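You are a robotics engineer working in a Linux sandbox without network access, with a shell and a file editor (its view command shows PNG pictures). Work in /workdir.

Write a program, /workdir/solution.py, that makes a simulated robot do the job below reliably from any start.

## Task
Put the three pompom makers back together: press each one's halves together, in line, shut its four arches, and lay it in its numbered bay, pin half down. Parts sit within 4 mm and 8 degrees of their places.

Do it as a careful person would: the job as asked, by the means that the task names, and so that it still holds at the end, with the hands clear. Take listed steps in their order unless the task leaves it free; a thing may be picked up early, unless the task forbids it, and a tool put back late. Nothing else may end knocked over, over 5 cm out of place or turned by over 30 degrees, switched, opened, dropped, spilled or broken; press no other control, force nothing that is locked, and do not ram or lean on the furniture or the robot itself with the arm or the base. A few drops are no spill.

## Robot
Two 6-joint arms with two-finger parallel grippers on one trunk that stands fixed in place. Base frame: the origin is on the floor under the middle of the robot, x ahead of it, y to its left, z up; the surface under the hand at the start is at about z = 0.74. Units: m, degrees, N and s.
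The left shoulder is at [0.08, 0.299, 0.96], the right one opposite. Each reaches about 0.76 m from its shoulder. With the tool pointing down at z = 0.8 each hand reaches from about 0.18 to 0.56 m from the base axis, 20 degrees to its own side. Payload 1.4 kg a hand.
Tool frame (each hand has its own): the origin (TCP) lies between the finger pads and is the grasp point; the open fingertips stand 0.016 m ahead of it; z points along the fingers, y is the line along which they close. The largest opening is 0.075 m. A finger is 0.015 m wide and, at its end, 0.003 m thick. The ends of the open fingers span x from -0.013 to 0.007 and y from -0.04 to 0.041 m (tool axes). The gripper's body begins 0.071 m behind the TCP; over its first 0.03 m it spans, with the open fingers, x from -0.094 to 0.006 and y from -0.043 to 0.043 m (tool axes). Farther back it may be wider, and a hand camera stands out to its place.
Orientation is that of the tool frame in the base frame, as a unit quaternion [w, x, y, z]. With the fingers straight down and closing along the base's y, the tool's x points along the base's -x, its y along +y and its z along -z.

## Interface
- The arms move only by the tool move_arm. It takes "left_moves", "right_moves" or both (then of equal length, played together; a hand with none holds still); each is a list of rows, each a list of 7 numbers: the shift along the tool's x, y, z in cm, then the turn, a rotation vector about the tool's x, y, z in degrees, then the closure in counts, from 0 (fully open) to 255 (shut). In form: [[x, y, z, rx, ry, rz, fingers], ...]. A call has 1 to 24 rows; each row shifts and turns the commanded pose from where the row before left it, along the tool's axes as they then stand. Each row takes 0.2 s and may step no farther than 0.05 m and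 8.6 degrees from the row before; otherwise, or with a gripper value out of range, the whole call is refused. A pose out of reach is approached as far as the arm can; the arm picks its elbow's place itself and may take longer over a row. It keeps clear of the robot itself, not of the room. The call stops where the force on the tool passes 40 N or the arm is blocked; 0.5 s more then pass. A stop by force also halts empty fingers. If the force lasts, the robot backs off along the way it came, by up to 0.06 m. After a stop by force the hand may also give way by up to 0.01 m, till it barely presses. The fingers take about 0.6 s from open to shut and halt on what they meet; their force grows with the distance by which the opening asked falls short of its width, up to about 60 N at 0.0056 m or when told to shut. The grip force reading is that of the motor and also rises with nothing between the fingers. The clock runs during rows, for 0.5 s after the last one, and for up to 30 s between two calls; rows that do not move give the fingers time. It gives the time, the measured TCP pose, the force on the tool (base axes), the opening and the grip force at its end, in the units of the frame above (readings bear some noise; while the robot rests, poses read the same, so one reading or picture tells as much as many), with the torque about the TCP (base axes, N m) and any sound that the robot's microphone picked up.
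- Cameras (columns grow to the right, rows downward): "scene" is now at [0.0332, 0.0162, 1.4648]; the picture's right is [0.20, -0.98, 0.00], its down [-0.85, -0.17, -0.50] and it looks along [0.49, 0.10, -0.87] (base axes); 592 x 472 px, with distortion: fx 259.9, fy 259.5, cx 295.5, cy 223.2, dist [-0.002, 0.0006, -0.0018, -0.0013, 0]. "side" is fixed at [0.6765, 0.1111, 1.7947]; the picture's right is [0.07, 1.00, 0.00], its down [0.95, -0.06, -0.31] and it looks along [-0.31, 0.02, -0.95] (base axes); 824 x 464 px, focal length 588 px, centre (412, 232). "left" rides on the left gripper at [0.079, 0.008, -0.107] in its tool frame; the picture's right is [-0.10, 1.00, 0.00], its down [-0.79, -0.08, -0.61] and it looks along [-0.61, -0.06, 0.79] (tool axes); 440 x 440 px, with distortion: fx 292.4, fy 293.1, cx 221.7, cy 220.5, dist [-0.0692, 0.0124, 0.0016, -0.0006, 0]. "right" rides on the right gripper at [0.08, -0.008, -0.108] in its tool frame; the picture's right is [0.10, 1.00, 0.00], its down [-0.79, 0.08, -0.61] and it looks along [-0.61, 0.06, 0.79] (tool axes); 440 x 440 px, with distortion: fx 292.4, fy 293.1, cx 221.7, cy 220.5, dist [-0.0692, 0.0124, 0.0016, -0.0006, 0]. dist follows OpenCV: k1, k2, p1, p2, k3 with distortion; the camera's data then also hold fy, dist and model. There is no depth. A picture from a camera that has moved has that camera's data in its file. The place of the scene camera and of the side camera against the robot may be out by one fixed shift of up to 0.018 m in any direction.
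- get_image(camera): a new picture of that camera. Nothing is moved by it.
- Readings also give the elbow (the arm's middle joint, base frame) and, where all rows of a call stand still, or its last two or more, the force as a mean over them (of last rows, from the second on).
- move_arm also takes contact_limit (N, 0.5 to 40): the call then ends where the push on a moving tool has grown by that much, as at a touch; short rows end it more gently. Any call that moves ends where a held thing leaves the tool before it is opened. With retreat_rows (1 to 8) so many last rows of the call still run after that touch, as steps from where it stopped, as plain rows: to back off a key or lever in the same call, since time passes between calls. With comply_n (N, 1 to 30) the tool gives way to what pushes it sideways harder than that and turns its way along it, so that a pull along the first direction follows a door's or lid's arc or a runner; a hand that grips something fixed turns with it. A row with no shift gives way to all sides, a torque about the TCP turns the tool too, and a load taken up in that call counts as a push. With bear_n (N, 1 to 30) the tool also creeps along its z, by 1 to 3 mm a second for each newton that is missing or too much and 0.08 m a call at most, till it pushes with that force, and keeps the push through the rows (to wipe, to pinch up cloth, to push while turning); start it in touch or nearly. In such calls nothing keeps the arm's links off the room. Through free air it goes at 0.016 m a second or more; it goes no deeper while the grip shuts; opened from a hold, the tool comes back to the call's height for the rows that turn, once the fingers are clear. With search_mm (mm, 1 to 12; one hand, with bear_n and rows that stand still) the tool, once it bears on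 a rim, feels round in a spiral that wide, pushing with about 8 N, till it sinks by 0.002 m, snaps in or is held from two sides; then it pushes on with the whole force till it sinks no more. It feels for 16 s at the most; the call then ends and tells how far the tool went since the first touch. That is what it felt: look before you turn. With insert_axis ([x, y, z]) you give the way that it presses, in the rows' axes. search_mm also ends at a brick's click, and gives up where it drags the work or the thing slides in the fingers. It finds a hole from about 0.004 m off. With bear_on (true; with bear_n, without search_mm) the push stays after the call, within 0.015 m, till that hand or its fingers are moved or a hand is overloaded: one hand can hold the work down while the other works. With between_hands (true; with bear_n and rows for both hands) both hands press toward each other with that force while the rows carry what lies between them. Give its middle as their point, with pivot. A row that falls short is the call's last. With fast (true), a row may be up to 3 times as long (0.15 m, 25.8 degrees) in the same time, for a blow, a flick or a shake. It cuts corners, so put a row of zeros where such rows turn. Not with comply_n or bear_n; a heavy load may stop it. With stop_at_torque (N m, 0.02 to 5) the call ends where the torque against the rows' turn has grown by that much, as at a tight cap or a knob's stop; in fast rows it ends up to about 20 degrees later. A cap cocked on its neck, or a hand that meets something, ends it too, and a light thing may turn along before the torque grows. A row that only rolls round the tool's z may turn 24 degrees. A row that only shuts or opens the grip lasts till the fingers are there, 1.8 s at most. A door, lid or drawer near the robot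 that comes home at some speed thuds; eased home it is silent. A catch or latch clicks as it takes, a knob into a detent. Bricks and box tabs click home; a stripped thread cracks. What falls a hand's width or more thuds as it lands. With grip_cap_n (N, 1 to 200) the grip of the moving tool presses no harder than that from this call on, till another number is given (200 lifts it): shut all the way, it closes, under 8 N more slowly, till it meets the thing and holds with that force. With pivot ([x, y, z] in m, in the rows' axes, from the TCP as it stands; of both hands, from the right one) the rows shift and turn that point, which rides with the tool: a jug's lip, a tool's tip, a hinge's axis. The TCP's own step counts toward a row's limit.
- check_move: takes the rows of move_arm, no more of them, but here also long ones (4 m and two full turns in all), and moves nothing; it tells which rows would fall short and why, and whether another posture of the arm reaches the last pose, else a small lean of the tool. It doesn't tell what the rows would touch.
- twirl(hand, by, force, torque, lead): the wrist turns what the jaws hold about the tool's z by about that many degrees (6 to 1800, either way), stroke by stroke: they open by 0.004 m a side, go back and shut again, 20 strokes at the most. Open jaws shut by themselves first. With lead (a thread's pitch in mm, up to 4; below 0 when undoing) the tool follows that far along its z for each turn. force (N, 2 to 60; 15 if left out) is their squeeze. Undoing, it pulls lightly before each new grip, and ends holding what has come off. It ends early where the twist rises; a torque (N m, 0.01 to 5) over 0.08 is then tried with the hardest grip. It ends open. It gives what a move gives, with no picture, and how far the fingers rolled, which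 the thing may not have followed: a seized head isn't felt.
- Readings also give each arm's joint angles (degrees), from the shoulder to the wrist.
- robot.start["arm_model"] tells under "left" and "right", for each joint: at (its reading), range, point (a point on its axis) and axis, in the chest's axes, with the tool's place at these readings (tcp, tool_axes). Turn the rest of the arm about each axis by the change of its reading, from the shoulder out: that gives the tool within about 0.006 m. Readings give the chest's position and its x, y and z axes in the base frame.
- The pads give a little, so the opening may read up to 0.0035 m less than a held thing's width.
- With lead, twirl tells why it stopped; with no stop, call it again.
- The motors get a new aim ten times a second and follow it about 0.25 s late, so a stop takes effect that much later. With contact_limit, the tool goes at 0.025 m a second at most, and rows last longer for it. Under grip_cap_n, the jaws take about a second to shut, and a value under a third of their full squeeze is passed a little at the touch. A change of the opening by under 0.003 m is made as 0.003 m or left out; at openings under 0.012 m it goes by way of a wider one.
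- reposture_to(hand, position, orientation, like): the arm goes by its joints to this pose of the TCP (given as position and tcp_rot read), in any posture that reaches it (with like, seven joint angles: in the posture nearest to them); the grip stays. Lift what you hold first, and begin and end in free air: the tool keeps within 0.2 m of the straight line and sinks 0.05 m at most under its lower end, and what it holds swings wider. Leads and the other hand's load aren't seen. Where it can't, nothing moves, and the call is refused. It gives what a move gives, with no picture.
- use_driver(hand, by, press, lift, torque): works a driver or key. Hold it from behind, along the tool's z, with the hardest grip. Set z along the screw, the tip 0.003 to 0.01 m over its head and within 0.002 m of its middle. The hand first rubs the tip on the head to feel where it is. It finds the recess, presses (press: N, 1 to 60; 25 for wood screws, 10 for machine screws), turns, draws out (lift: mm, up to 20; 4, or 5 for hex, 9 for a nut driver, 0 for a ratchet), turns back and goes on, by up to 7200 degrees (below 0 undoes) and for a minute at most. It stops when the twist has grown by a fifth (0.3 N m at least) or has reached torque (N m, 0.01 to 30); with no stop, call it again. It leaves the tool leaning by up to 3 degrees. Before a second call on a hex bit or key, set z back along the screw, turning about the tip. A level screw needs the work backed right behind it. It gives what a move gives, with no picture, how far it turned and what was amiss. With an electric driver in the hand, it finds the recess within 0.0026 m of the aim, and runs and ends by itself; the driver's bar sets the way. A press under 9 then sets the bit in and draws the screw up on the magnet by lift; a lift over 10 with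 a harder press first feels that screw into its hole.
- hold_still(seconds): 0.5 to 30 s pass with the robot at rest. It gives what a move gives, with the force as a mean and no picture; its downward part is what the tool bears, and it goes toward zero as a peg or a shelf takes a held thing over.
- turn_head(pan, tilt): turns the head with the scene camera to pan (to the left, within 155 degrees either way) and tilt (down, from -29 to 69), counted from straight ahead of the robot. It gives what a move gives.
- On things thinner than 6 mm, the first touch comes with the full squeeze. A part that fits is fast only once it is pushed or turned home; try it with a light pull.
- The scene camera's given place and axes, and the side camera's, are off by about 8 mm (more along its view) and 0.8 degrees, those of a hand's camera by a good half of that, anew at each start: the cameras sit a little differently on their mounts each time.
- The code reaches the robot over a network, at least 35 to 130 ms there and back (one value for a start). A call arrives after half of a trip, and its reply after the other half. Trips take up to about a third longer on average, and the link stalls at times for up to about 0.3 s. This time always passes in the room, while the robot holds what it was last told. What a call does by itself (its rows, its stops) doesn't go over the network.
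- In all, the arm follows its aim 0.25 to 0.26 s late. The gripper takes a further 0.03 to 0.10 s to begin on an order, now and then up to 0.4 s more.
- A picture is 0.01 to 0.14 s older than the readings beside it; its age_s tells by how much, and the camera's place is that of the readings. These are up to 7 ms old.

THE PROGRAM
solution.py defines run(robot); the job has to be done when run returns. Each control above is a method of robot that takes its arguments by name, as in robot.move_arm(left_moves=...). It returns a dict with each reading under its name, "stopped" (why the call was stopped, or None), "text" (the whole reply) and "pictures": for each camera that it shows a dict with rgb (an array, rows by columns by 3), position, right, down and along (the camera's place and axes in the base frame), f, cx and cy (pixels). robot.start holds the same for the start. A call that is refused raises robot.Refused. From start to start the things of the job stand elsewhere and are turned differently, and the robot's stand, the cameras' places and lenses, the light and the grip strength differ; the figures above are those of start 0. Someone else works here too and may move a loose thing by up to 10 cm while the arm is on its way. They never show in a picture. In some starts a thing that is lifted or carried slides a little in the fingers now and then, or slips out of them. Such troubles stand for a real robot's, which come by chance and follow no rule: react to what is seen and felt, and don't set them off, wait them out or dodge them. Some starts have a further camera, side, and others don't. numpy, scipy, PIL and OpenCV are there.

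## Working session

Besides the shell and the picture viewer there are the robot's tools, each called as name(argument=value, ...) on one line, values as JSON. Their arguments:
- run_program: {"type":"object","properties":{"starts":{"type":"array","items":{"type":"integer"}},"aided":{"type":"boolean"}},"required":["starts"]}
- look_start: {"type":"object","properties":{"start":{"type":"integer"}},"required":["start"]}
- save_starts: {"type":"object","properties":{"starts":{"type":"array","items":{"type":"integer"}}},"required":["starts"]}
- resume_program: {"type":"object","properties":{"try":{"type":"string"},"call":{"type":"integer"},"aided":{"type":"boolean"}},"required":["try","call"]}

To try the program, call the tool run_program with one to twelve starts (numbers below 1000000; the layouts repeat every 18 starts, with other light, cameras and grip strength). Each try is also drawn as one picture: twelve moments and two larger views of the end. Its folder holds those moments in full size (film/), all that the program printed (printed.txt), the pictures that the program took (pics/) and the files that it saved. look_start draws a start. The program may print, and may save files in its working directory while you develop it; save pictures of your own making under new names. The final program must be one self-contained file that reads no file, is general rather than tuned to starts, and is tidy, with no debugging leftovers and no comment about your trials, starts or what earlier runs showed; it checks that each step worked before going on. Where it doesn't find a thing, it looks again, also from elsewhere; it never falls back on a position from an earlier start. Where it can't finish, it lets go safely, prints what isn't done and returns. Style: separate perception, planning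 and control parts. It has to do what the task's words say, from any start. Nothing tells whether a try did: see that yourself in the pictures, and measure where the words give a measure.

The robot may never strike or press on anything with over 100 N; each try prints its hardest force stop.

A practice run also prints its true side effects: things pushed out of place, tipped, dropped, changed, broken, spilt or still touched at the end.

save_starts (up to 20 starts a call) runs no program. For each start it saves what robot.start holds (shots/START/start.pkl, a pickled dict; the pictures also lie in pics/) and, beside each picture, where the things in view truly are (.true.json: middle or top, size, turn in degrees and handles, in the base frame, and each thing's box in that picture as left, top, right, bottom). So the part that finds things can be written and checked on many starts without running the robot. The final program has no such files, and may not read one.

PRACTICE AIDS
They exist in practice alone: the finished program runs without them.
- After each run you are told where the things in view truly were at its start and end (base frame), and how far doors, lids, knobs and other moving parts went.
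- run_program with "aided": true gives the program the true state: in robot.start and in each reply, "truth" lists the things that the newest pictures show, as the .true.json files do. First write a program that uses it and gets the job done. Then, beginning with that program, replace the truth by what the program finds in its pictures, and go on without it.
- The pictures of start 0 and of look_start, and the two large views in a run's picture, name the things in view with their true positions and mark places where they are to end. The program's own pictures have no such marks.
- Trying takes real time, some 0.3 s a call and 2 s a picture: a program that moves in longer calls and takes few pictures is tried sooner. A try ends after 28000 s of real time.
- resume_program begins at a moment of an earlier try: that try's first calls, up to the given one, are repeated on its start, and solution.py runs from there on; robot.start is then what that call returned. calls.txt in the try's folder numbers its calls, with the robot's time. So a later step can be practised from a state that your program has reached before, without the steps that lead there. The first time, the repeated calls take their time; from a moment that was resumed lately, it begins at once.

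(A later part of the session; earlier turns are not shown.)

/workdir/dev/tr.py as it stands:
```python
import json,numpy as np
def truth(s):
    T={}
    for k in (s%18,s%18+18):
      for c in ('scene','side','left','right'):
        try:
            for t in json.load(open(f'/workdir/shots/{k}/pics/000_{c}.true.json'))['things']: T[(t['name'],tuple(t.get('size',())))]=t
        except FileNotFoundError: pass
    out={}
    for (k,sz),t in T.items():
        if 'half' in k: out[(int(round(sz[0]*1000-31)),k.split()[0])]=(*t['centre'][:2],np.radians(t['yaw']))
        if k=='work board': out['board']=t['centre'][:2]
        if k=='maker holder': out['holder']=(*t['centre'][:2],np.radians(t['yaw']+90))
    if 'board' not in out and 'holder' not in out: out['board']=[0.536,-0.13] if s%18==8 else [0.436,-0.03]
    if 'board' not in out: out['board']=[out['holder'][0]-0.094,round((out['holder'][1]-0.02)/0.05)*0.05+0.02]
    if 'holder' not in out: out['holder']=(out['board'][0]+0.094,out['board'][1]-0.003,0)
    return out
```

```bash
cd /workdir && cat src/5_control.py src/6_plan.py
```

```text
# =============================================================================================
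# Control: one arm with its gripper and camera
# =============================================================================================

SIDES = {"left": 1, "right": -1}
OWN_GRIPPER = np.r_[box_corners((7,), (-100, 100), (-47, -80)), box_corners((-40,), (-100, 100), (-77, -80))]
FINGER_HULL = np.r_[box_corners((-5.5, 8.5), (0, 2.5), (16,)), box_corners((-52, 11), (0, 19), (-50,))]
BODY_HULLS = (np.r_[box_corners((-52, 11), (-25, 25), (-50,)), box_corners((-95, 11), (-50, 50), (-71, -200))],
              box_corners((0, 100), (-30, 30), (-90, -140)))


def finger_hulls(gap):
    return [(FINGER_HULL + (0, gap / 2, 0)) * (1, side, 1) for side in (1, -1)]


class HandView(View):
    """A picture of a hand's camera, with the hand's own body and the other hand left out."""

    def __init__(self, hand, picture):
        super().__init__(picture, hand.arm.camera(hand.joints))
        self.arm, self.joints, self.gap = hand.arm, hand.joints, hand.gap
        self.hide(apply(hand.pose, OWN_GRIPPER))
        for hull in finger_hulls(hand.gap):
            self.hide(apply(hand.pose, hull), self.clear_of_fingers)
        for hull in (*finger_hulls(hand.partner.gap), *BODY_HULLS):
            self.hide(apply(hand.partner.pose, hull))
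        self.follow_calibration()

    def follow_calibration(self):
        self.camera = self.arm.camera(self.joints)
        self.fingers = [Body(finger_mesh(self.gap), self.arm.tool(self.joints))]


class Hand:
    """Brings the tool to true poses in spite of soft joints and friction."""

    FRICTION = np.array([0.27, 0.7, 0.43, 0.4, 0.33, 0.42]) * DEG       # how far each joint trails its command
    STIFFNESS = np.array([80, 80, 80, 10, 10, 10])                      # N m per radian
    STILL = 0.05 * DEG
    NUDGING = [2, 3, 4]                                                 # joints with short levers

    def __init__(self, robot, side):
        self.robot, self.side, self.sign = robot, side, SIDES[side]
        self.arm = ArmModel(robot.start, side)
        self.joints, self.lead = self.arm.rest, np.zeros(6)             # the command is joints + lead
        self.closure, self.heard, self.partner = 0, "", None
        self.load, self.load_width = None, 0.0                          # the held body, in the tool frame
        self.home = shift(0.23, 0.46 * self.sign, 0.95) @ tool_down(0.6 * self.sign)
        self._read(robot.start)

    @property
    def pose(self):
        return self.arm.tool(self.joints)

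    @property
    def parked(self):
        return distance(self.pose, self.home) < 0.06

    def _read(self, reply):
        """Takes the joint readings, refined by the position reading."""
        def reading(name):
            return np.array(reply[f"{self.side}_{name}"])

        joints = reading("joint angles")[MOVING_JOINTS] * DEG
        tool, rates = self.arm.forward(joints, False)
        joints += np.linalg.pinv(rates[:3]) @ (reading("position") - tool[:3, 3])
        self.lead, self.joints = self.lead - (joints - self.joints), joints
        self.gap = float(reading("finger_gap"))

    def _send(self, commands, **options):
        """Commands these joint angles, row by row."""
        for first in range(0, len(commands), 24):
            part = np.array([self.joints + self.lead, *commands[first:first + 24]])
            poses = self.arm.tool(part, False)
            steps = np.linalg.inv(poses[:-1]) @ poses[1:]
            rows = [[*row, self.closure] for row in np.c_[steps[:, :3, 3] * 100, rotation_vector(steps) / DEG].tolist()]
            try:
                reply = self.robot.move_arm(**{self.side + "_moves": rows}, **options)
            except self.robot.Refused as refusal:
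                raise Setback(f"the {self.side} hand's move was refused: {refusal}") from refusal
            self.lead = part[-1] - self.joints
            self._read(reply)
            self.partner._read(reply)
            self.heard = reply["text"].partition("heard:")[2].partition("\n")[0]
            trouble = reply["stopped"] or f"{self.side} hand out of reach" in reply["text"] and "out of reach"
            if trouble:
                self.lead = np.zeros(6)
            if self.load and self.gap < self.load_width - 4 * MM:
                self.load, trouble = None, "the part slipped out"
            if trouble:
                raise Setback(f"the {self.side} hand was stopped: {trouble}")

    def _track(self, goals, step):
        """Joint angles along straight lines through the goals."""
        track, here = [self.joints], self.pose
        for goal in goals:
            change = difference(here, goal)
            count = int(max(np.linalg.norm(change[:3]) / step, np.linalg.norm(change[3:]) / (6 * DEG))) + 1
            for share in np.arange(1, count + 1) / count:
                track.append(self.arm.reach(displaced(here, change * share), track[-1]))
            here = goal
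        return track

    def _drive(self, track, touching=False):
        """Follows the track, leading each joint that has to move by its friction."""
        lead, commands, anchor = np.clip(self.lead, -self.FRICTION / 2, self.FRICTION / 2), [], track[0]
        for joints in track[1:]:
            moving = np.abs(joints - anchor) > self.STILL
            lead = np.where(moving, self.FRICTION * np.clip((joints - anchor) / (2 * self.STILL), -1, 1), lead)
            anchor = np.where(moving, joints, anchor)
            commands.append(joints + lead)
        wound = self.lead - np.clip(self.lead, -2 * self.FRICTION, 2 * self.FRICTION)
        self._send([self.joints + self.lead - wound * share for share in (0.5, 1) if wound.any()] + commands)
        if not touching:
            trust = np.interp(np.abs(self.joints - track[0]) / DEG, (0.1, 0.2, 2, 10), (0, 0.3, 0.3, 0.8))
            self.lead = np.clip(self.lead + trust * (lead - self.lead), -1.25 * self.FRICTION, 1.25 * self.FRICTION)

    def move(self, *goals, step=0.02, touching=False):
        """Moves along straight lines; touching says that the tool may end up held back by something."""
        self._drive(self._track(goals, step), touching)

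    def nudge(self, goal, within=1 * MM, slack=1.0, tries=5):
        """Corrects a small error of position; in height, slack times as much will do."""
        for _ in range(tries):
            tool, rates = self.arm.forward(self.joints)
            error = (goal - tool)[:3, 3]
            if abs(error[2]) < slack * within and np.linalg.norm(error[:2]) < within:
                return
            weight = np.array([1, 1, 1 / slack])
            joints = self.joints.copy()
            joints[self.NUDGING] += np.linalg.lstsq(np.r_[rates[:3, self.NUDGING] * weight[:, None], 0.02 * np.eye(3)],
                                                    np.r_[0.85 * error * weight, 0, 0, 0], rcond=None)[0]
            self._drive([self.joints, joints])

    def go(self, goal):
        """Swings through free air to a pose, the tool's point on a straight line where the arm allows."""
        start, target = self.pose, self.arm.reach(goal)
        count = int(max(distance(start, goal) / 0.03, np.abs(target - self.joints).sum() / (9 * DEG),
                        np.linalg.norm(difference(start, goal)[3:]) / (5 * DEG))) + 1
        shares = np.r_[np.arange(count), count - 0.5, count - 0.15, count][:, None] / count
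        between = self.joints + (target - self.joints) * shares
        poses = self.arm.tool(between)
        poses[:, :3, 3] = start[:3, 3] + (goal - start)[:3, 3] * shares
        straight, reached = self.arm.solve(poses, between)
        self._drive(straight if reached.all() else between)

    def park(self):
        if not self.parked:
            self.go(self.home)

    def bear_down(self, force, point=(0, 0, TIP), rows=4):
        """Winds the soft joints up so that this point of the tool bears down on what it touches."""
        tool, rates = self.arm.forward(self.joints)
        lead = rates.T @ np.r_[0, 0, -force, np.cross(tool[:3, :3] @ point, (0, 0, -force))] / self.STIFFNESS
        self._send([self.joints + self.lead + (lead - self.lead) * share for share in np.arange(1, rows + 1) / rows])

    def open(self, gap=MAX_GAP):
        closure, self.load = round(255 * (1 - min(gap / MAX_GAP, 1))), None
        if closure != self.closure:
            self.closure = closure
            self._send([self.joints + self.lead])

    def shut(self, force):
        if self.closure != 255:
            self.closure = 255
            self._send([self.joints + self.lead] * 3, grip_cap_n=force)

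    def view(self):
        return HandView(self, self.robot.get_image(camera=self.side)["pictures"][self.side])


# =============================================================================================
# Planning: grips, ways and places to work
# =============================================================================================

FROM_PADS = shift(-1.5 * MM, 0, -9.5 * MM)      # the TCP, from where the pads grip
FROM_TIPS = shift(-1.5 * MM, 0, -TIP)
FAR_LOOK, NEAR_LOOK, HUB_LOOK = shift(z=-0.09), shift(z=-0.035), shift(z=-0.06)
HUB_TOP = shift(z=17 * MM)
STAND_FRONT, STAND_TOP = 0.15, 0.835
BULKS = np.array([(0, 0, 16, 48), (0, 0, -80, 64), (80, 0, -107, 50)]) * MM      # balls around the hand: x, y, z, radius
SWEEP_START, SWEEP_END = 205 * DEG, -4 * DEG
SWEPT_END = {"right": 0, "left": 1}
BENCH_YAW = -55 * DEG
DETOUR = 1.5                                    # cost of setting a thing down once more


@dataclass(frozen=True)
class Hold:
    """A way to grip a part: the pads' height on it, its width there, and the headings that suit."""
    height: float
    width: float
    opening: float
    force: float
    headings: tuple

    def grips(self, pitch_weight):
        """Tool poses in the part's frame, with their costs."""
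        options = list(product(self.headings, (0, 180), (-20, -10, 0, 10, 20, 28, 35, 40, 45)))
        grips = [shift(z=self.height) @ tool_down((heading + flip) * DEG, pitch * DEG) @ FROM_PADS for heading, flip, pitch in options]
        heading, _, pitch = np.array(options).T
        return np.array(grips), pitch_weight * (pitch / 30) ** 2 + 0.2 * (heading / 45) ** 2 * (max(self.headings) < 60)


def ring_hold(size):
    return Hold(6.5 * MM, size * MM, (size + 15) * MM, 30, (0, -15, 15, -30, 30, -45, 45))


def hold_for(name, body):
    """A pin half is taken by its boss, a shut maker by its upper ring, all else by the disc on top."""
    size, kind = name
    if kind == "pin":
        return Hold(-3.5 * MM, 8.3 * MM, 26 * MM, 25, tuple(range(-80, 81, 20)))
    if kind == "maker" and is_shut(body):
        return ring_hold(size)
    return Hold(14.5 * MM, disc_width(size) - 1.6 * MM, disc_width(size) + 16 * MM, 40, (0, -15, 15, -30, 30))


def is_shut(body):
    return np.abs(body.angles).max() < 15 * DEG


def sweep_point(size, side, angle):
    """Where the fingertips push, in the maker's frame, when that hand's arches stand at this angle."""
    hinge = turn(z=SWEPT_END[side] * np.pi) @ shift(hinge_reach(size)) @ turn(z=angle)
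    return pose(apply(hinge, (-hinge_reach(size), -(size / 2 + 3) * MM, -9.5 * MM)))


def sweep_zone(size):
    """Points, in the maker's frame, over which arches and fingertips pass."""
    reach = hinge_reach(size)
    arches = polar(np.linspace(0.2, 1, 6)[:, None] * (2 * reach + 11 * MM), np.linspace(180, 355, 24) * DEG)
    fingers = polar(np.linspace(0.5, 1, 3)[:, None] * (np.hypot(reach, size / 2 * MM) + 14 * MM), np.linspace(0, 80, 8) * DEG)
    one_end = at_height(np.r_[arches.reshape(-1, 2), fingers.reshape(-1, 2)] + (reach, 0), 0)
    return np.r_[one_end, -one_end]


def thinned(points, spacing):
    return points[np.unique(np.rint(points / spacing), axis=0, return_index=True)[1]]


def footprint(body):
    return thinned(body.at(np.eye(4)).faces().reshape(-1, 3) * (1, 1, 0), 7 * MM)


def wireframe(corners, spacing):
    shares = np.linspace(0, 1, 12)[:, None, None, None]
    return thinned((corners[:, None] * shares + corners * (1 - shares)).reshape(-1, 3), spacing)


@lru_cache(None)
def hand_points(gap):
    """Points on the parts of the fingers and of the gripper that can come near the board."""
    fingers = np.concatenate([wireframe(hull, 7 * MM) for hull in finger_hulls(gap)])
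    body = np.concatenate([wireframe(hull[hull[:, 2] > -0.1], 22 * MM) for hull in BODY_HULLS])
    return fingers[fingers[:, 2] > -20 * MM], body


def strain(arm, tools):
    """Cost of having the tool at each pose; infinite out of reach and at the robot's stand."""
    flat = tools.reshape(-1, 4, 4)
    seeds, cost = arm.posture(flat), np.full(len(flat), np.inf)
    wrists = np.linalg.norm(flat[:, :2, 3] - 0.2 * flat[:, :2, 2] - arm.points[0, :2], axis=1)
    likely = np.flatnonzero((np.abs(seeds[:, 5]) < 135 * DEG) & (wrists < 0.62))
    joints, reached = arm.solve(flat[likely], seeds[likely], 1e-3, 9)
    as_read, ease = arm.tool(joints, False), arm.ease(joints)
    bulks = apply_all(as_read, BULKS[:, :3])
    spare = (np.hypot((bulks[..., 0] - STAND_FRONT).clip(0), (bulks[..., 2] - STAND_TOP).clip(0)) - BULKS[:, 3]).min(1)
    spare = np.minimum(spare, as_read[:, 0, 3] - 0.215)
    cost[likely] = np.where(reached & (spare > 0) & (ease > 3 * DEG),
                            2 * ramp(spare, 20 * MM, 0) ** 2 + 2 * ramp(ease, 12 * DEG, 3 * DEG) ** 2, np.inf)
    return cost.reshape(tools.shape[:-2])


def company(things, name):
    """The things that this one lies on or under."""
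    place = things[name].pose
    return [other for other, body in things.items() if other != name and name != HOLDER and (
        (np.abs(apply(inverse(body.pose), place[:3, 3])[:2]) < HOLDER_HALF + 0.01).all() if other == HOLDER
        else distance(body.pose, place) < 0.04)]


class Ground:
    """How far each point over the board is from each thing that lies there."""

    def __init__(self, board, things):
        self.board, self.low = board, board[:2, 3] - BOARD_HALF - 0.2
        self.shape = np.int32((BOARD_HALF + 0.2) * 2 / CELL)
        self.away, self.top = {}, {}
        for name, body in things.items():
            faces, edges = body.faces(), np.zeros(self.shape, np.uint8)
            cv2.polylines(edges, list(np.int32((faces[..., :2] - self.low)[..., ::-1] / CELL + 0.5)), True, 1)
            cv2.drawContours(edges, cv2.findContours(edges, cv2.RETR_EXTERNAL, cv2.CHAIN_APPROX_SIMPLE)[0], -1, 1, -1)
            self.away[name], self.top[name] = cv2.distanceTransform(1 - edges, cv2.DIST_L2, 5) * CELL, faces[..., 2].max()

    def cells(self, points):
        cells = np.int32((points[..., :2] - self.low) / CELL + 0.5).clip(0, self.shape - 1)
        return cells[..., 0] * self.shape[1] + cells[..., 1]

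    def rooms(self, points):
        """For each thing, how near each set of points comes to it, seen from above."""
        cells = self.cells(points)
        return {name: away.ravel()[cells].min(-1) for name, away in self.away.items()}

    def crowding(self, tools, gap, without):
        """Cost of how near a hand at each pose comes to things, to the board and to the card behind it."""
        fingers, body = (apply_all(tools, points) for points in hand_points(gap))
        points = np.concatenate([fingers, body], -2)
        cells, clear = self.cells(points), body[..., 2].min(-1) - BOARD_TOP - 5 * MM
        for name in set(self.away) - set(without):
            gaps = np.hypot(self.away[name].ravel()[cells], (points[..., 2] - self.top[name]).clip(0))
            clear = np.minimum(clear, gaps.min(-1))
        behind = points[..., 0] - 0.15 * (points[..., 2] - BOARD_TOP) - self.board[0, 3] - BOARD_HALF[0]
        return 6 * ramp(clear, 12 * MM, 0) ** 2 + 4 * ramp(behind.max(-1), -20 * MM, 30 * MM) ** 2


@dataclass
class Transfer:
    """A hand takes a part with this grip and carries it through these poses, the last being where it is to lie."""
    cost: float
    hand: Hand = None
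    hold: Hold = None
    grip: np.ndarray = None
    path: np.ndarray = None
    final: bool = True


@dataclass
class Bench:
    """A place at which a maker can be shut, each hand's lean there, and what has to make room first."""
    cost: float
    place: np.ndarray = None
    leans: dict = None
    blockers: tuple = ()


class Planner:
    """Weighs the options for the scene as it is now; whim adds chance, so that a retry goes another way."""

    def __init__(self, hands, board, things, whim):
        self.hands, self.board, self.things, self.whim = hands, board, things, whim
        self.ground = Ground(board, things)

    def _places(self, height, yaws, margin, spacing):
        xs, ys = (np.arange(-(half // step), half // step + 1) * step for half, step in zip(BOARD_HALF - margin, spacing))
        return np.array([level(*apply(self.board, (x, y, height)), yaw) for x, y, yaw in product(xs, ys, yaws)])

    def _edge_cost(self, places):
        inside = (BOARD_HALF - np.abs(apply(inverse(self.board), places[:, :3, 3])[:, :2])).min(1)
        return np.where(inside > 0.03, ramp(inside, 0.08, 0.04) ** 2, np.inf)

    def _carry_path(self, name, start, goal, swing):
        """Level poses just high enough to pass over everything, from above the start down to the goal."""
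        path = np.array([level(*(start[:3, 3] + (goal - start)[:3, 3] * share), yaw_of(start) + swing * share)
                         for share in np.linspace(0, 1, 5)])
        rooms = self.ground.rooms(apply_all(path, footprint(self.things[name])))
        tops = [self.ground.top[other] for other, room in rooms.items() if other != name and room.min() < 0.04]
        carried = path.copy()
        carried[:, 2, 3] = max([BOARD_TOP + 16 * MM] + tops) + 14 * MM + REST[name[1]]
        return np.r_[carried, path[-1:]]

    def transfer(self, name, start, goal, base=None):
        """The best way to carry a part in one go; base is the thing that it is put on or into."""
        hold, without = hold_for(name, self.things[name]), [name, base, *company(self.things, name)]
        grips, costs = hold.grips(3.0 if base and base != HOLDER else 0.7)
        costs = costs + self.ground.crowding(start @ grips, hold.opening, without)
        swing = wrap(yaw_of(goal) - yaw_of(start), np.pi)
        paths = [self._carry_path(name, start, goal, turned) for turned in (swing, swing - np.copysign(np.pi, swing))]
        best = Transfer(np.inf)
        for hand in self.hands:
            taking = costs + strain(hand.arm, np.array([start @ grips, start @ grips @ FAR_LOOK])).max(0)
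            for path, turning in zip(paths, (abs(swing), np.pi - abs(swing))):
                able = np.flatnonzero(taking < best.cost)
                total = taking[able] + 0.15 * turning + self.whim(len(able)) + strain(hand.arm, path[-1] @ grips[able])
                able, total = able[total < best.cost], total[total < best.cost]
                total += self.ground.crowding(path[-1] @ grips[able], hold.opening, without)
                total += strain(hand.arm, path[:-1, None] @ grips[able]).max(0) / 2
                if total.min(initial=np.inf) < best.cost:
                    best = Transfer(total.min(), hand, hold, grips[able[total.argmin()]], path)
        return best

    def free_spots(self, name, count, keep_free=None):
        """Handy places where a part can be set down, the best first."""
        body, side = self.things[name], {"pin": 1, "socket": -1, "maker": 0}[name[1]]
        places = self._places(REST[name[1]], np.arange(6) * 30 * DEG, 0.04, (0.025, 0.03))
        points = apply_all(places, footprint(body))
        room = np.min([room for other, room in self.ground.rooms(points).items() if other != name], 0)
        if keep_free is not None:
            room = np.minimum(room, cKDTree(keep_free[:, :2]).query(points[..., :2], distance_upper_bound=0.05)[0].min(1) - 0.01)
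        cost = np.linalg.norm(places[:, :2, 3] - (0.38, 0.24 * side), axis=1) / 0.1 + self._edge_cost(places)
        cost = cost + np.where(room > 8 * MM, 3 * ramp(room, 30 * MM, 8 * MM) ** 2, np.inf) + self.whim(len(places))
        return [places[index] for index in np.argsort(cost)[:count] if np.isfinite(cost[index])]

    def route(self, name, goal, base=None):
        """The next transfer toward a goal: to the goal itself, or to a spot from which a better grip can be had."""
        start = self.things[name].pose
        best = self.transfer(name, start, goal, base)
        least = best.cost
        for spot in self.free_spots(name, 24) if least > DETOUR + 0.5 else ():
            onward = self.transfer(name, spot, goal, base).cost + DETOUR
            if onward + 0.3 < least:
                first = self.transfer(name, start, spot)
                if onward + first.cost / 2 < least:
                    best, least = replace(first, final=False), onward + first.cost / 2
        if not np.isfinite(least):
            raise Setback(f"no way was found to carry the {title(name)}")
        return best

    def aside(self, name, keep_free):
        """A spot for a part that has to make room."""
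        spots = self.free_spots(name, 16, keep_free)
        if not spots:
            raise Setback(f"there is no room for the {title(name)}")
        costs = [self.transfer(name, self.things[name].pose, spot).cost + 0.05 * rank for rank, spot in enumerate(spots)]
        return spots[np.argmin(costs)]

    def _leans(self, size, places, without):
        """Cost of shutting a maker at each place, and for each hand the lean that suits there."""
        pitches = np.array([0, -12, 15, 28]) * DEG
        total, chosen = 0, {}
        for hand in self.hands:
            leans = np.array([tool_down(75 * DEG, pitch, -35 * DEG * hand.sign) @ FROM_TIPS for pitch in pitches])
            low = [sweep_point(size, hand.side, angle) for angle in np.linspace(SWEEP_START, SWEEP_END, 5)]
            stations = np.array([*(point @ leans for point in low), raised(low[0], 0.04) @ leans, HUB_TOP @ leans @ HUB_LOOK])
            tools = places[:, None, None] @ stations
            cost = strain(hand.arm, tools).max(1) + self.ground.crowding(tools[:, :5], 0.0, without).max(1) + (pitches / (25 * DEG)) ** 2
            total, chosen[hand.side] = total + cost.min(1), leans[cost.argmin(1)]
        return total, chosen

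    def _joining_cost(self, size, places):
        grips, costs = hold_for((size, "socket"), None).grips(3.0)
        grips, costs = grips[costs < 1.5], costs[costs < 1.5]
        return np.min([(strain(hand.arm, places[:, None] @ grips) + costs).min(1) for hand in self.hands], 0)

    def bench(self, size):
        """The best place to join and shut the maker of this size."""
        joined = (size, "maker") in self.things
        lower = (size, "maker" if joined else "pin")
        places = self._places(HALF_HEIGHT, np.array([-40, -55, -70, -85]) * DEG, 0.04, (0.0125, 0.025))
        places = np.r_[[levelled(self.things[lower].facing(BENCH_YAW).pose)], places[np.abs(places[:, 1, 3]) < 0.25]]
        rooms = self.ground.rooms(apply_all(places, sweep_zone(size)))
        del rooms[lower]
        if not joined:
            rooms[size, "socket"] = self.ground.rooms(apply_all(places, footprint(self.things[lower])))[size, "socket"]
        fixed = [name for name in rooms if name == HOLDER or HOLDER in company(self.things, name)]
        cost = self._edge_cost(places) + self.whim(len(places)) + DETOUR * (np.arange(len(places)) > 0)
        for name, room in rooms.items():
            cost = cost + np.where(room > 8 * MM, ramp(room, 20 * MM, 8 * MM) ** 2, np.inf if name in fixed else DETOUR)
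        blockers = [tuple(name for name, room in rooms.items() if room[index] <= 8 * MM) for index in range(len(places))]
        best = Bench(np.inf)
        for group in sorted(set(blockers), key=len):
            own = np.flatnonzero([others == group for others in blockers] & (cost < best.cost))
            if len(own):
                total, leans = self._leans(size, places[own], [lower, (size, "socket"), *group])
                total = total + cost[own]
                if not joined:
                    total[total < best.cost] += self._joining_cost(size, places[own][total < best.cost])
                index = total.argmin()
                if total[index] < best.cost:
                    best = Bench(total[index], places[own[index]], {side: lean[index] for side, lean in leans.items()}, group)
        return best

    def leans_at(self, size, place):
        """Each hand's lean for shutting a maker where it lies."""
        cost, leans = self._leans(size, place[None], [(size, "maker")])
        if not np.isfinite(cost[0]):
            raise Setback(f"the {title((size, 'maker'))} is out of one hand's reach")
        return {side: lean[0] for side, lean in leans.items()}


def survey_pose(hand, board, outward, whim):
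    """A tool pose from which the camera overlooks the board's depth, this far to the hand's side of its middle."""
    poses, costs = [], []
    sideways, heading = 0.1 * (whim(1) - whim(1))[0], 0.4 * (whim(1) - whim(1))[0]
    for pitch, height in product(np.arange(-10, 26, 5) * DEG, (0.34, 0.32, 0.3, 0.27, 0.24)):
        axes = tool_down(heading, pitch)
        camera = board[:3, 3] + (-BOARD_HALF[0] - 0.045 - height * np.tan(pitch), hand.sign * outward + sideways, height)
        poses.append(pose(camera) @ axes @ pose(-hand.arm.mount()[:3, 3]))
        costs.append(((pitch - 5 * DEG) / (15 * DEG)) ** 2 + (0.34 - height) / 0.04)
    return poses[np.argmin(costs + strain(hand.arm, np.array(poses)))]
```

```bash
cd /workdir && cat dev/x3.py dev/x5.py dev/dv.py
```

```text
from dv import *
from tr import truth
PAD=np.array([1.5,0,9.5])*MM
def pad_at(point,axes): return pose(point,axes[:3,:3])@shift(*-PAD)
def calibrate_fingers(cal,h,pic):
    v=h.view(pic); f=v.fingers[0]; v.fingers=[]
    fit,=fit_bodies(v,[f],freedoms=[freedom(f,.006,.3*DEG)])
    cal.see_fingers(h.arm,apply(inverse(v.camera)@fit.body.pose,(0,0,TIP)))
def aim(h,target,axes,rng,ahead=0.045):
    m=h.arm.mount(); d=np.array([-0.004,0,TIP+ahead])-m[:3,3]; d/=np.linalg.norm(d)
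    return pose(np.array(target)-axes[:3,:3]@(m[:3,3]+d*rng),axes[:3,:3])
def goto(h,goal):
    q=h.arm.reach(goal,0)
    if q is None: raise Setback('reach '+fmt(goal))
    h.swing_to(q)
def up(p,dz): return shift(z=dz)@p
def see(cal,h,name,guess,height,wide=False,held=None):
    v=h.view(); gs=[guess]; fr=[freedom(guess,0.03 if wide else 0.015)]
    if held is not None: gs.append(held.at(h.pose@held.pose)); fr.append(freedom(held,0.003,0.06,0.05))
    fits=fit_bodies(v,gs,stages=((10,6),)+COARSE_TO_FINE if wide else COARSE_TO_FINE,freedoms=fr); fit=fits[0]
    overlay(v,[f.body for f in fits]+v.fingers,f'o{h.robot.n:03d}.jpg')
    p=cal.see_lying(h.arm,h.joints,name,inverse(v.camera)@fit.body.pose,fit.covariance,height)
    print(h.robot.n,h.side[0],name,'agr',round(fit.agreement,2),'moved',fd(difference(guess.pose,fit.body.pose)),'->',fmt(p),(fit.body.angles/DEG).round(),name in cal.landmarks)
    if held is not None:
        q=h.arm.mount()@inverse(v.camera)@fits[1].body.pose
        print('     held agr',round(fits[1].agreement,2),'moved',fd(difference(gs[1].pose,fits[1].body.pose)),'rel',fd(difference(p,h.pose@q)),'sd',np.sqrt(np.diag(fit.covariance))[:3]*1e3,np.sqrt(np.diag(fits[1].covariance))[:3]*1e3)
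        return fit.body.at(p),fits[1].body.at(q)
    return fit.body.at(p)
def see_held(h,held):
    v=h.view(); g=held.at(h.pose@held.pose)
    fit,=fit_bodies(v,[g],freedoms=[freedom(g,0.005,0.12,0.1)])
    overlay(v,[fit.body]+v.fingers,f'o{h.robot.n:03d}.jpg')
    print(h.robot.n,h.side[0],'held agr',round(fit.agreement,2),'moved',fd(difference(g.pose,fit.body.pose)),(fit.body.angles/DEG).round(),'gap',h.gap)
    return fit.body.at(inverse(h.pose)@fit.body.pose)
def park(h): goto(h,shift(0.22,0.46*h.sign,0.95)@tool_down(h.sign*0.6))
def pick(cal,h,name,body,height,grip,opening,force):
    goto(h,body.pose@grip@shift(z=-0.09)); body=see(cal,h,name,body,height,wide=True)
    h.move(body.pose@grip@shift(z=-0.035)); body=see(cal,h,name,body,height)
    h.open(opening); g=body.pose@grip
    h.move(g@shift(z=-0.012),step=0.01); h.nudge(g@shift(z=-0.012),1*MM,2)
    h.move(g,step=0.004); e=difference(g,h.pose); h.nudge(g,1.2*MM); print('   at grip',fd(e),fd(difference(g,h.pose)),h.force)
    h.shut(force); cal.forget(name)
    held=body.at(inverse(h.pose)@body.pose)
    h.move(up(h.pose,0.04),step=0.01)
    return see_held(h,held)
def startup(robot):
    L,R=Hand(robot,'left'),Hand(robot,'right'); L.partner,R.partner=R,L; cal=Calibration([L.arm,R.arm])
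    for h in (L,R): calibrate_fingers(cal,h,robot.start['pictures'][h.side])
    holder=Body(holder_mesh(),level(0.53,0.067,BOARD_TOP,0))
    park(L)
    for h in (R,L):
        for yaw,rng in ((0,0.32),(-35,0.25),(35,0.23)):
            b=h.arm.bearing(holder.pose[:3,3])
            for pitch in (0,10,20,30):
                g=aim(h,holder.pose[:3,3]+(-0.01,0,0.02),tool_down(b+yaw*DEG,pitch*DEG),rng,0.07)
                if h.arm.reach(g) is not None: break
            goto(h,g)
            holder=see(cal,h,'holder',holder,BOARD_TOP,wide=True)
        park(h)
    return L,R,cal,holder
def run(robot):
    robot=Rec(robot); T=truth(0); size=48
    L,R,cal,holder=startup(robot)
    save_state('cal',robot,(L,R,cal,holder))
    x,y,yaw=T[size,'socket']; sock=Body(part_mesh(size,'socket'),level(x,y,BOARD_TOP,wrap(yaw-np.pi/2,np.pi)+np.pi/2),[WIDE_OPEN]*2)
    x,y,yaw=T[size,'pin']; pin=Body(part_mesh(size,'pin'),level(x,y,BOARD_TOP+HALF_HEIGHT,wrap(yaw,np.pi)),[WIDE_OPEN]*2)
    sock=pick(cal,R,'sock',sock,BOARD_TOP,pad_at((0,0,14.5*MM),tool_down(0,0)),disc_width(size)+0.016,40)
    goto(R,shift(0.33,-0.2,0.85)@tool_down(-0.3)); sock=see_held(R,sock)
    pin=pick(cal,L,'pin',pin,BOARD_TOP+HALF_HEIGHT,pad_at((0,0,-3.5*MM),tool_down(-45*DEG,0)),0.026,25)
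    spot=level(0.35,0.05,BOARD_TOP+HALF_HEIGHT,-35*DEG)
    goto(L,up(spot@inverse(pin.pose),0.045)); pin=see_held(L,pin)
    g=spot@inverse(pin.pose); L.move(up(g,0.008),step=0.01); L.move(g,step=0.003); print('put',fd(difference(g,L.pose)),L.force)
    L.open(0.026); pin=pin.at(spot); L.move(up(g,0.05)); L.open(); pin=see(cal,L,'pin',pin,BOARD_TOP+HALF_HEIGHT); park(L)
    save_state('placed',robot,(L,R,cal,holder,pin,sock))
    for dz,back in ((0.06,0.03),(0.035,0.0),(0.014,0),(0.013,0)):
        g=shift(z=dz)@levelled(pin.pose)@shift(x=-back)@inverse(sock.pose)
        if dz>0.05: goto(R,g)
        elif dz>0.0135: R.move(g,step=0.01)
        if dz<0.02: R.nudge(g,0.6*MM,2)
        pin,sock=see(cal,R,'pin',pin,BOARD_TOP+HALF_HEIGHT,held=sock)
    save_state('hover',robot,(L,R,cal,holder,pin,sock))
    for dz in (0.009,0.006,0.003,0,-0.003,-0.006,-0.01,-0.014,-0.018):
        g=shift(z=dz)@levelled(pin.pose)@inverse(sock.pose)
        R.move(g,step=0.003,touching=True); print(robot.n,dz,fd(difference(levelled(pin.pose),R.pose@sock.pose)),R.force,[l for l in robot.last['text'].split('\n') if 'ound' in l or 'click' in l])
        if dz in (0.006,0,-0.018): see(cal,R,'pin',pin,BOARD_TOP+HALF_HEIGHT,held=sock)
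    R.move(up(R.pose,0.03),step=0.005)
    see_held(R,Body(part_mesh(size,'maker'),sock.pose,np.r_[pin.angles,sock.angles]))
    save_state('pressed',robot,(L,R,cal,holder,pin,sock))
from x3 import *
def extra(robot):
    return [l for l in robot.last['text'].split('\n') if not l.startswith(('left_','right_','chest','head','clock'))]
def pair(R,pin,sock,size):
    v=R.view(); up_=sock.at(R.pose@sock.pose)
    fr=[np.r_[.004,.004,.0007,.005,.005,.01,.01,.01],np.r_[[.0005]*3,[.005]*3,.005,.005]]
    fits=fit_bodies(v,[pin,up_],stages=NEAR_TO_FINE,freedoms=fr)
    overlay(v,[f.body for f in fits]+v.fingers,f'o{R.robot.n:03d}.jpg')
    rel=difference(fits[0].body.pose,fits[1].body.pose)
    print(R.robot.n,'pair',fd(rel),[round(f.agreement,2) for f in fits],'true',true_rel(R.robot.truth,size))
    return fits[0].body.at(level(*fits[0].body.pose[:2,3],pin.pose[2,3],yaw_of(fits[0].body.pose))),rel
def join(robot,cal,R,pin,sock,size):
    def hov(dx,dy,dz,yaw=0): return shift(z=dz)@levelled(pin.pose)@shift(dx,dy)@turn(z=yaw*DEG)@inverse(sock.pose)
    goto(R,hov(0.02,-0.045,0.04))
    pin,sock=see(cal,R,'pin',pin,BOARD_TOP+HALF_HEIGHT,held=sock); pin=pin.at(levelled(pin.pose))
    R.move(hov(0,0,0.03),hov(0,0,0.015),step=0.01)
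    for k in range(6):
        pin,rel=pair(R,pin,sock,size)
        if np.linalg.norm(rel[:2])<0.8*MM: break
        R.nudge(hov(0,0,0.013),0.5*MM,3)
    for dz in (0.006,0.0):
        R.move(hov(0,0,dz),step=0.002,touching=True); print(robot.n,dz,fd(difference(pin.pose,R.pose@sock.pose)),R.force,extra(robot))
        pin,rel=pair(R,pin,sock,size)
    for f in (4,8,12,16,22,28):
        R._send([R.joints+R.lead]*6,bear_n=f); print(robot.n,f,fd(difference(pin.pose,R.pose@sock.pose)),R.force,extra(robot))
        if 'click' in robot.last['text']: break
    pin,rel=pair(R,pin,sock,size)
    return pin,sock
def run(robot):
    robot=Rec(robot); size=48
    L,R,cal,holder,pin,sock=load_state('/workdir/runs/012_start0/placed.state',robot)
    pin,sock=join(robot,cal,R,pin,sock,size)
    R.lead*=0
    for k in range(3):
        R.move(up(R.pose,0.015),step=0.005); print(fd(difference(pin.pose,R.pose@sock.pose)),R.force)
    m=see_held(R,Body(part_mesh(size,'maker'),sock.pose,np.r_[pin.angles,sock.angles])); print(true_rel(robot.truth,size))
    save_state('pressed',robot,(L,R,cal,holder,m))
"""Development helpers (not part of the solution)."""
import os,sys,pickle,time
os.environ.setdefault('OMP_NUM_THREADS','1'); os.environ.setdefault('OPENBLAS_NUM_THREADS','1')
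import numpy as np, cv2
import pom
from pom import *
np.set_printoptions(precision=2, suppress=True, linewidth=170)
class Rec:
    def __init__(s,robot,verbose=False):
        s._r=robot; s.start=robot.start; s.Refused=robot.Refused; s.n=0; s.last=robot.start; s.truth={}; s.f=open('calls_full.txt','w'); s.note(robot.start)
    def note(s,rep):
        if isinstance(rep,dict):
            for t in rep.get('truth',None) or []:
                k=t['name']+(str(int(round(t['size'][0]*1000-31))) if 'half' in t['name'] else '')
                s.truth[k]=t
    def __getattr__(s,name):
        f=getattr(s._r,name)
        def call(**kw):
            rep=f(**kw); s.n+=1; s.note(rep)
            if name!='get_image': s.last=rep
            o={k:(len(v) if k.endswith('moves') else v) for k,v in kw.items()}
            txt=rep.get('text','')
            s.f.write(f"#{s.n} {name} {o} stopped={rep.get('stopped')}\n   {txt if name!='get_image' else ''}\n"); s.f.flush()
            if rep.get('stopped'): print('  !! call',s.n,'stopped:',rep['stopped'])
            return rep
        return call
def fmt(p):
    return f"({p[0,3]*1e3:.1f},{p[1,3]*1e3:.1f},{(p[2,3]-BOARD_TOP)*1e3:.1f} yaw {yaw_of(p)/DEG:.1f} tilt {min(tilt_of(p),np.pi-tilt_of(p))/DEG:.1f})"
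def fd(d): return f"[{d[0]*1e3:.1f} {d[1]*1e3:.1f} {d[2]*1e3:.1f} | {d[3]/DEG:.1f} {d[4]/DEG:.1f} {d[5]/DEG:.1f}]"
def overlay(view,bodies,name):
    im=view.image.copy()*(0.6+0.4*view.usable[...,None]); im=cv2.resize(im,None,fx=2,fy=2,interpolation=cv2.INTER_CUBIC).clip(0,255)
    faces=np.concatenate([b.faces() for b in bodies]); lab=np.concatenate([b.mesh.link+10*i+1 for i,b in enumerate(bodies)])
    px,dep=view.project(faces); ok=dep.min(1)>0.02
    ids,_=rasterise((px[ok]+0.5)*2-0.5,dep[ok],im.shape[1],im.shape[0]); L=np.r_[lab[ok],0][ids]
    e=(L!=np.roll(L,1,0))|(L!=np.roll(L,1,1)); im[e]=0.4*im[e]+0.6*np.array((255,255,0))
    cv2.imwrite(name,np.uint8(im)[::-1,::-1,::-1])
class _P(pickle.Pickler):
    def persistent_id(s,o): return 'robot' if isinstance(o,Rec) else None
def save_state(name,rec,state):
    with open(name+'.state','wb') as f: _P(f).dump((rec.n,state))
    print('== state',name,'at call',rec.n)
def load_state(path,rec):
    class U(pickle.Unpickler):
        def persistent_load(s,i): return rec
    n,state=U(open(path,'rb')).load(); rec.n=n
    return state
COL={38:'white',48:'teal',58:'blue'}
def true_half(tr,size,kind):
    lv='lower' if kind=='pin' else 'upper'; t=tr[f'{kind} half{size}']
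    pv=[tr[f'{COL[size]} {w} {lv} arch']['pivot'] for w in ('first','second')]
    c=np.mean([t['centre'][:2],pv[0][:2],pv[1][:2]],0); z=t['centre'][2]+(0.003 if kind=='pin' else -0.008)
    return np.r_[c,z],t['yaw']
def true_rel(tr,size):
    a,ya=true_half(tr,size,'pin'); b,yb=true_half(tr,size,'socket')
    return np.r_[(b-a)*1e3,(yb-ya+90)%180-90]
```

```bash
cd /workdir && cat dev/x7.py dev/x9.py dev/dry.py dev/tr.py dev/build.py; ls; ls dev
```

```text
from x6 import *
def run(robot):
    robot=Rec(robot); size=48
    L,R,cal,holder,m=load_state('/workdir/runs/015_start0/hold.state',robot)
    axes={h:tool_down(20*DEG,0,-h.sign*35*DEG) for h in (L,R)}
    h=hinge_reach(size); rad=size/2*MM+0.003
    def path(S,th,end): return tips_at(apply(levelled(m.pose)@turn(z=end*np.pi)@shift(h)@turn(z=th*DEG),(-h,-rad,-0.008)),axes[S])
    def rep(tag,S,H,g):
        robot.get_image(camera='side'); print(robot.n,tag,fd(difference(g,S.pose)),S.force,'H',fd(difference(p0,H.pose)),angles(robot,size),robot.truth['pin half48']['centre'][:2],robot.truth['pin half48']['yaw'],S.heard)
    for S,H,end in ((R,L,0),(L,R,1)):
        if end:
            S.push(np.zeros(3)); S.move(up(S.pose,0.02)); S.move(S.pose@shift(z=-0.06))
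            g=tips_at(m.pose[:3,3]+(0,0,0.017),axes[H]); H.move(up(g,0.02)); H.nudge(up(g,0.02),1*MM,2); H.move(up(g,-0.002),step=0.003,touching=True); H.push(np.array([0,0,-10]))
        p0=H.pose
        S.shut(20); g=path(S,205,end)
        S.move(up(g,0.04)); rep('above',S,H,up(g,0.04))
        S.move(g,step=0.01); rep('down',S,H,g); S.view()
        for a,b in ((205,140),(140,80),(80,30),(30,10),(10,0),(0,-6),(-6,-12)):
            S.move(*[path(S,t,end) for t in np.linspace(a,b,2+(a-b)//10)[1:]],step=0.01,touching=b<=0); rep(b,S,H,path(S,b,end))
        S.view(); S.move(path(S,25,end),step=0.01); S.move(up(S.pose,0.04))
        if not end: S.move(S.pose@shift(z=-0.04))
    L.move(L.pose@shift(z=-0.06)); park(L); R.push(np.zeros(3)); R.move(up(R.pose,0.02)); R.move(R.pose@shift(z=-0.05)); R.open()
    m.angles[:]=0; m=see(cal,R,'m',m,BOARD_TOP+HALF_HEIGHT); print(angles(robot,size))
    save_state('swept',robot,(L,R,cal,holder,m))
from x6 import *
def bay(holder,size): return levelled(holder.pose)@shift(*BAY_PLACE[size],BAY_FLOOR+HALF_HEIGHT)
def true_bay(tr,size):
    c,yaw=true_half(tr,size,'pin'); t=tr['maker holder']; H=level(*t['centre'][:2],BOARD_TOP,(t['yaw']+90)*DEG)
    return (apply(inverse(H),c)-(*BAY_PLACE[size],BAY_FLOOR+HALF_HEIGHT))*1e3,(yaw-t['yaw']-90+90)%180-90,tr[f'pin half{size}']['tilt']
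def over(h,holder,m,size):
    v=h.view(); up_=m.at(h.pose@m.pose)
    fr=[np.r_[.004,.004,.001,.005,.005,.01],np.r_[[.0007]*3,[.01]*3,[.005]*4]]
    fits=fit_bodies(v,[holder,up_],stages=NEAR_TO_FINE,freedoms=fr)
    overlay(v,[f.body for f in fits]+v.fingers,f'o{h.robot.n:03d}.jpg')
    rel=difference(bay(fits[0].body,size),fits[1].body.pose)
    print(h.robot.n,'over',fd(rel),[round(f.agreement,2) for f in fits],'true',true_bay(h.robot.truth,size))
    return fits[0].body.at(level(*fits[0].body.pose[:2,3],BOARD_TOP,yaw_of(fits[0].body.pose))),rel
def run(robot):
    robot=Rec(robot); size=48
    L,R,cal,holder,m=load_state('/workdir/runs/016_start0/swept.state',robot)
    park(R); L.open(); m.angles[:]=0; m=m.at(levelled(m.pose))
    grip=pad_at((0,0,6.5*MM),tool_down(-20*DEG,30*DEG))
    m=pick(cal,L,'m',m,BOARD_TOP+HALF_HEIGHT,grip,size*MM+0.016,30); m.angles[:]=0
    print(angles(robot,size))
    g=lambda dz,dx=0,dy=0: shift(dx,dy,dz)@bay(holder,size)@inverse(m.pose)
    goto(L,g(0.05,-0.07)); holder,m=see(cal,L,'holder',holder,BOARD_TOP,held=m); m.angles[:]=0
    L.move(g(0.04),g(0.02),step=0.01)
    for k in range(5):
        holder,rel=over(L,holder,m,size)
        if np.linalg.norm(rel[:2])<0.8*MM: break
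        L.nudge(g(0.018),0.5*MM,3)
    save_state('over',robot,(L,R,cal,holder,m))
    for dz in (0.008,0.003,0,-0.003):
        L.move(g(dz),step=0.002,touching=True); print(robot.n,dz,fd(difference(g(0),L.pose)),L.force); over(L,holder,m,size)
    L.move(g(0),step=0.002,touching=True)
    L.open(size*MM+0.014); L.move(up(L.pose,0.04),step=0.01); L.open()
    v=L.view(); mm=m.at(bay(holder,size))
    fits=fit_bodies(v,[holder,mm]); overlay(v,[f.body for f in fits]+v.fingers,f'o{robot.n:03d}.jpg')
    print(fd(difference(bay(fits[0].body,size),fits[1].body.pose)),[f.agreement for f in fits],fits[1].body.angles/DEG,true_bay(robot.truth,size),angles(robot,size))
    park(L)
"""Kinematic dry run of the planner on true or random layouts."""
import sys; sys.path.insert(0,'/workdir/dev')
from dv import *
from tr import truth
class Rb: pass
def layout(s,rng):
    T=truth(s); board=level(*T['board'],BOARD_TOP,0)
    things={HOLDER:Body(holder_mesh(),level(*T['holder'][:2],BOARD_TOP,T['holder'][2]))}
    for k,v in T.items():
        if isinstance(k,tuple): things[k]=Body(part_mesh(*k),level(v[0],v[1],BOARD_TOP+REST[k[1]],v[2]),[WIDE_OPEN]*2)
    if s>=18:
        for k in list(things):
            for _ in range(50):
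                b=things[k]; r=0.1 if k!=HOLDER else 0.05*(rng.random()<0.4)
                c=b.at(shift(*rng.uniform(-r,r,2)*0.7)@b.pose@turn(z=rng.uniform(-1,1)*(1.0 if k!=HOLDER else r*3)))
                g=Ground(board,{n:t for n,t in things.items() if n!=k})
                if min(g.rooms(apply(c.pose,footprint(c))).values())>0.008 and on_board(board,c.pose[:3,3],0.01 if k!=HOLDER else 0.07): things[k]=c; break
    return board,things
def dry(s):
    rng=np.random.default_rng(s); rb=Rb(); rb.start=pickle.load(open(f'/workdir/shots/{s%36}/start.pkl','rb'))
    hands=[Hand(rb,x) for x in SIDES]; board,things=layout(s,rng); out=[]; t0=time.time()
    P=lambda: Planner(hands,board,things,lambda n: np.zeros(n))
    def bring(name,goal,base=None):
        for _ in range(3):
            t=P().route(name,goal,base); pitch=np.degrees(np.arccos(-t.grip[2,2]))*np.sign(-t.grip[2,0])
            out.append(f"{name[1][0]}{t.hand.side[0].upper()}{pitch:.0f}:{t.cost:.1f}"+('' if t.final else '>')); things[name]=things[name].at(t.path[-1])
            if t.final: return
        raise Setback('loop')
    try:
        for h in hands:
            for o in (0.11,0.33):
                if not np.isfinite(strain(h.arm,survey_pose(h,board,o,lambda n: np.zeros(n))[None])[0]): out.append('SURVEY!')
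        todo=list(SIZES)
        while todo:
            p=P(); B={z:p.bench(z) for z in todo}; size=min(todo,key=lambda z:B[z].cost); b=B[size]; todo.remove(size)
            if not np.isfinite(b.cost): raise Setback('no bench')
            out.append(f"| {size}@({b.place[0,3]:.2f},{b.place[1,3]:.2f},{yaw_of(b.place)/DEG:.0f}){b.cost:.1f}")
            for n in b.blockers: out.append(f'[{n[0]}'); bring(n,P().aside(n,apply(b.place,sweep_zone(size)))); out[-1]+=']'
            if distance(things[size,'pin'].pose,b.place)>0.002: bring((size,'pin'),b.place)
            bring((size,'socket'),b.place,(size,'pin')); del things[size,'pin'],things[size,'socket']
            things[size,'maker']=Body(part_mesh(size,'maker'),b.place,[0]*4); P().leans_at(size,b.place)
            bring((size,'maker'),bay_pose(things[HOLDER].pose,size),HOLDER)
    except Setback as e: out.append(f'FAIL {e}')
    print(s,f'{time.time()-t0:.0f}s',' '.join(out),flush=True)
if __name__=='__main__':
    for s in range(*map(int,sys.argv[1:])): dry(s)
import json,numpy as np
def truth(s):
    T={}
    for k in (s%18,s%18+18):
      for c in ('scene','side','left','right'):
        try:
            for t in json.load(open(f'/workdir/shots/{k}/pics/000_{c}.true.json'))['things']: T[(t['name'],tuple(t.get('size',())))]=t
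        except FileNotFoundError: pass
    out={}
    for (k,sz),t in T.items():
        if 'half' in k: out[(int(round(sz[0]*1000-31)),k.split()[0])]=(*t['centre'][:2],np.radians(t['yaw']))
        if k=='work board': out['board']=t['centre'][:2]
        if k=='maker holder': out['holder']=(*t['centre'][:2],np.radians(t['yaw']+90))
    if 'board' not in out and 'holder' not in out: out['board']=[0.536,-0.13] if s%18==8 else [0.436,-0.03]
    if 'board' not in out: out['board']=[out['holder'][0]-0.094,round((out['holder'][1]-0.02)/0.05)*0.05+0.02]
    if 'holder' not in out: out['holder']=(out['board'][0]+0.094,out['board'][1]-0.003,0)
    return out
import glob
open('/workdir/dev/pom.py','w').write(''.join(open(f).read() for f in sorted(glob.glob('/workdir/src/*.py'))).rstrip()+'\n')
dev
pics
runs
shots
solution.py
src
start0
tmp
tools_view.py
__pycache__
base.py
build.py
calib.py
calib2.py
cam.py
dry.py
dv.py
e1.py
fing.py
fing2.py
hold.py
kin.py
mont.py
plot.py
pom.py
refine.py
reinit.py
shape.py
tr.py
vis.py
x1.py
x2.py
x3.py
x4.py
x5.py
x6.py
x7.py
x8.py
x9.py
```

```bash
cd /workdir && cat dev/x6.py dev/x8.py; ls runs; ls runs/018*; sed -n 1,12p runs/018*/calls_full.txt | cut -c1-400
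```

```text
from x5 import *
def angles(robot,size): return [robot.truth[f'{COL[size]} {w} {lv} arch']['now'] for lv in ('lower','upper') for w in ('first','second')]
def tips_at(point,axes): return pose(point,axes[:3,:3])@shift(-1.5*MM,0,-TIP)
def run(robot):
    robot=Rec(robot); size=48
    L,R,cal,holder,m=load_state('/workdir/runs/014_start0/pressed.state',robot)
    R.move(up(R.pose,0.05),step=0.01); R.move(up(R.pose,0.01),step=0.01); m=see_held(R,m); print(true_rel(robot.truth,size))
    spot=level(0.35,0.05,BOARD_TOP+HALF_HEIGHT,-55*DEG); g=spot@inverse(m.pose)
    R.move(up(g,0.02)); R.move(g,step=0.004); R.open(disc_width(size)+0.016); m=m.at(spot); R.move(up(g,0.05)); R.open(); cal.forget('pin')
    m=see(cal,R,'m',m,BOARD_TOP+HALF_HEIGHT); park(R)
    axes={h:tool_down(20*DEG,0,-h.sign*35*DEG) for h in (L,R)}
    goto(L,tips_at(m.pose[:3,3]+(0,0,0.016),axes[L])@shift(z=-0.04)); m=see(cal,L,'m',m,BOARD_TOP+HALF_HEIGHT)
    L.shut(20); g=tips_at(m.pose[:3,3]+(0,0,0.017),axes[L])
    L.move(up(g,0.01),step=0.01); L.nudge(up(g,0.01),1*MM,2); L.move(up(g,-0.002),step=0.003,touching=True); print('touch',fd(difference(g,L.pose)))
    save_state('touch',robot,(L,R,cal,holder,m))
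    for f in (4,8,12,16,10):
        L.push(np.array([0,0,-f])); L._send([L.joints+L.lead]*12)
        w=np.r_[robot.last['left_mean force'],robot.last['left_torque']]; tau=-L.arm.forward(L.joints,False)[1].T@w
        print(f,fd(difference(g,L.pose)),w,'lead',L.lead/DEG,'K',(tau/L.lead).round())
    h=hinge_reach(size); rad=size/2*MM+0.003
    def path(th): return tips_at(apply(levelled(m.pose)@shift(h)@turn(z=th*DEG),(-h,-rad,-0.008)),axes[R])
    goto(R,up(path(100),0.07)@shift(z=-0.06))
    poses=[up(path(205),0.04)]+[path(t) for t in (205,170,130,90,50,20,0)]
    P=[R.pose]+poses; rows=[]
    for a,b in zip(P,P[1:]):
        s=inverse(a)@b; rows.append(np.r_[s[:3,3]*100,rotation_vector(s)/DEG].tolist()+[255])
    print(robot.check_move(right_moves=rows)['text'][:900])
    robot.get_image(camera='right'); robot.get_image(camera='side')
    save_state('hold',robot,(L,R,cal,holder,m))
from x6 import *
import re
def check(robot,h,poses):
    P=[h.arm.tool(h.joints,False)]+poses; rows=[]
    for a,b in zip(P,P[1:]):
        s=inverse(a)@b; rows.append(np.r_[s[:3,3]*100,rotation_vector(s)/DEG].tolist()+[h.closure])
    return robot.check_move(**{h.side+'_moves':rows})['text']
def run(robot):
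    robot=Rec(robot)
    L,R=Hand(robot,'left'),Hand(robot,'right'); L.partner,R.partner=R,L
    park(R); goto(L,shift(0.35,0.1,0.85)@tool_down()); L.shut(20); out=[]
    for y in (0.08,0.3):
      for z in (0.757,0.80,0.9):
        for yaw,pitch,roll in ((0,0,0),(20,0,-35),(45,0,-35),(0,0,-35),(-30,0,-35),(70,0,-35),(-90,0,0),(0,-20,0),(0,25,0),(-60,20,0)):
            if (y,z)!=(0.08,0.757) and (yaw,pitch,roll) not in ((0,0,0),(20,0,-35),(-90,0,0)): continue
            ax=tool_down(yaw*DEG,pitch*DEG,roll*DEG)
            t=check(robot,L,[tips_at((x,y,z),ax) for x in np.arange(0.36,0.13,-0.01)])
            m=re.search(r'row (\d+): ([^;]*); short by ([\d.]+)',t)
            print(y,z,(yaw,pitch,roll),(round(0.36-0.01*(int(m.group(1))-1)+float(m.group(3)),3),m.group(2)) if m else t[:80])
    print(t[:600])
    goto(L,shift(0.3,0.3,0.9)@tool_down()); R.shut(20)
    c=np.array([0.36,0.0,0.85]); goto(R,tips_at(c,tool_down(20*DEG,0,35*DEG)))
    for roll in (0,10,20,35):
        ax=tool_down(20*DEG,0,-roll*DEG); n=np.array([-np.sin(20*DEG),np.cos(20*DEG),0])
        t=check(robot,L,[tips_at(c+n*d,ax) for d in np.arange(0.14,-0.09,-0.01)])
        m=re.search(r'row (\d+): ([^;]*); short by ([\d.]+)',t)
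        print('hands',roll,(round(0.14-0.01*(int(m.group(1))-1)+float(m.group(3)),3),m.group(2)) if m else t[:80])
002_start0
003_start0
004_start0
005_start0
006_start0
007_start4
008_start0
009_start0
010_start0
011_start0
012_start0
013_start0
014_start0
015_start0
016_start0
017_start0
018_start0
calls.txt
calls_full.txt
film
film.png
o188.jpg
o190.jpg
o196.jpg
o198.jpg
o200.jpg
o204.jpg
o206.jpg
o208.jpg
o210.jpg
o212.jpg
o217.jpg
over.state
pics
printed.txt
solution.py
#183 move_arm {'right_moves': 24} stopped=None
   clock: 285.0
left_position: [0.2231, 0.4689, 0.9481]
left_tcp_rot: [0.027, -0.285, 0.958, -0.007]
left_contact_force: [-1.0, -1.5, -1.7]
left_torque: [0.04, -0.06, 0.0]
left_finger_gap: 0.0
left_grip_force: 0.0
left_joint angles: [-45.3, -0.4, 0.0, 111.9, 66.2, 87.8, -12.1]
left_elbow: [0.073, 0.3129, 1.224]
right_position: [0.2302, -0.4313, 0.9437]
right_tcp_rot: [-0.004, 0.281, 0.957, 0.066]
```

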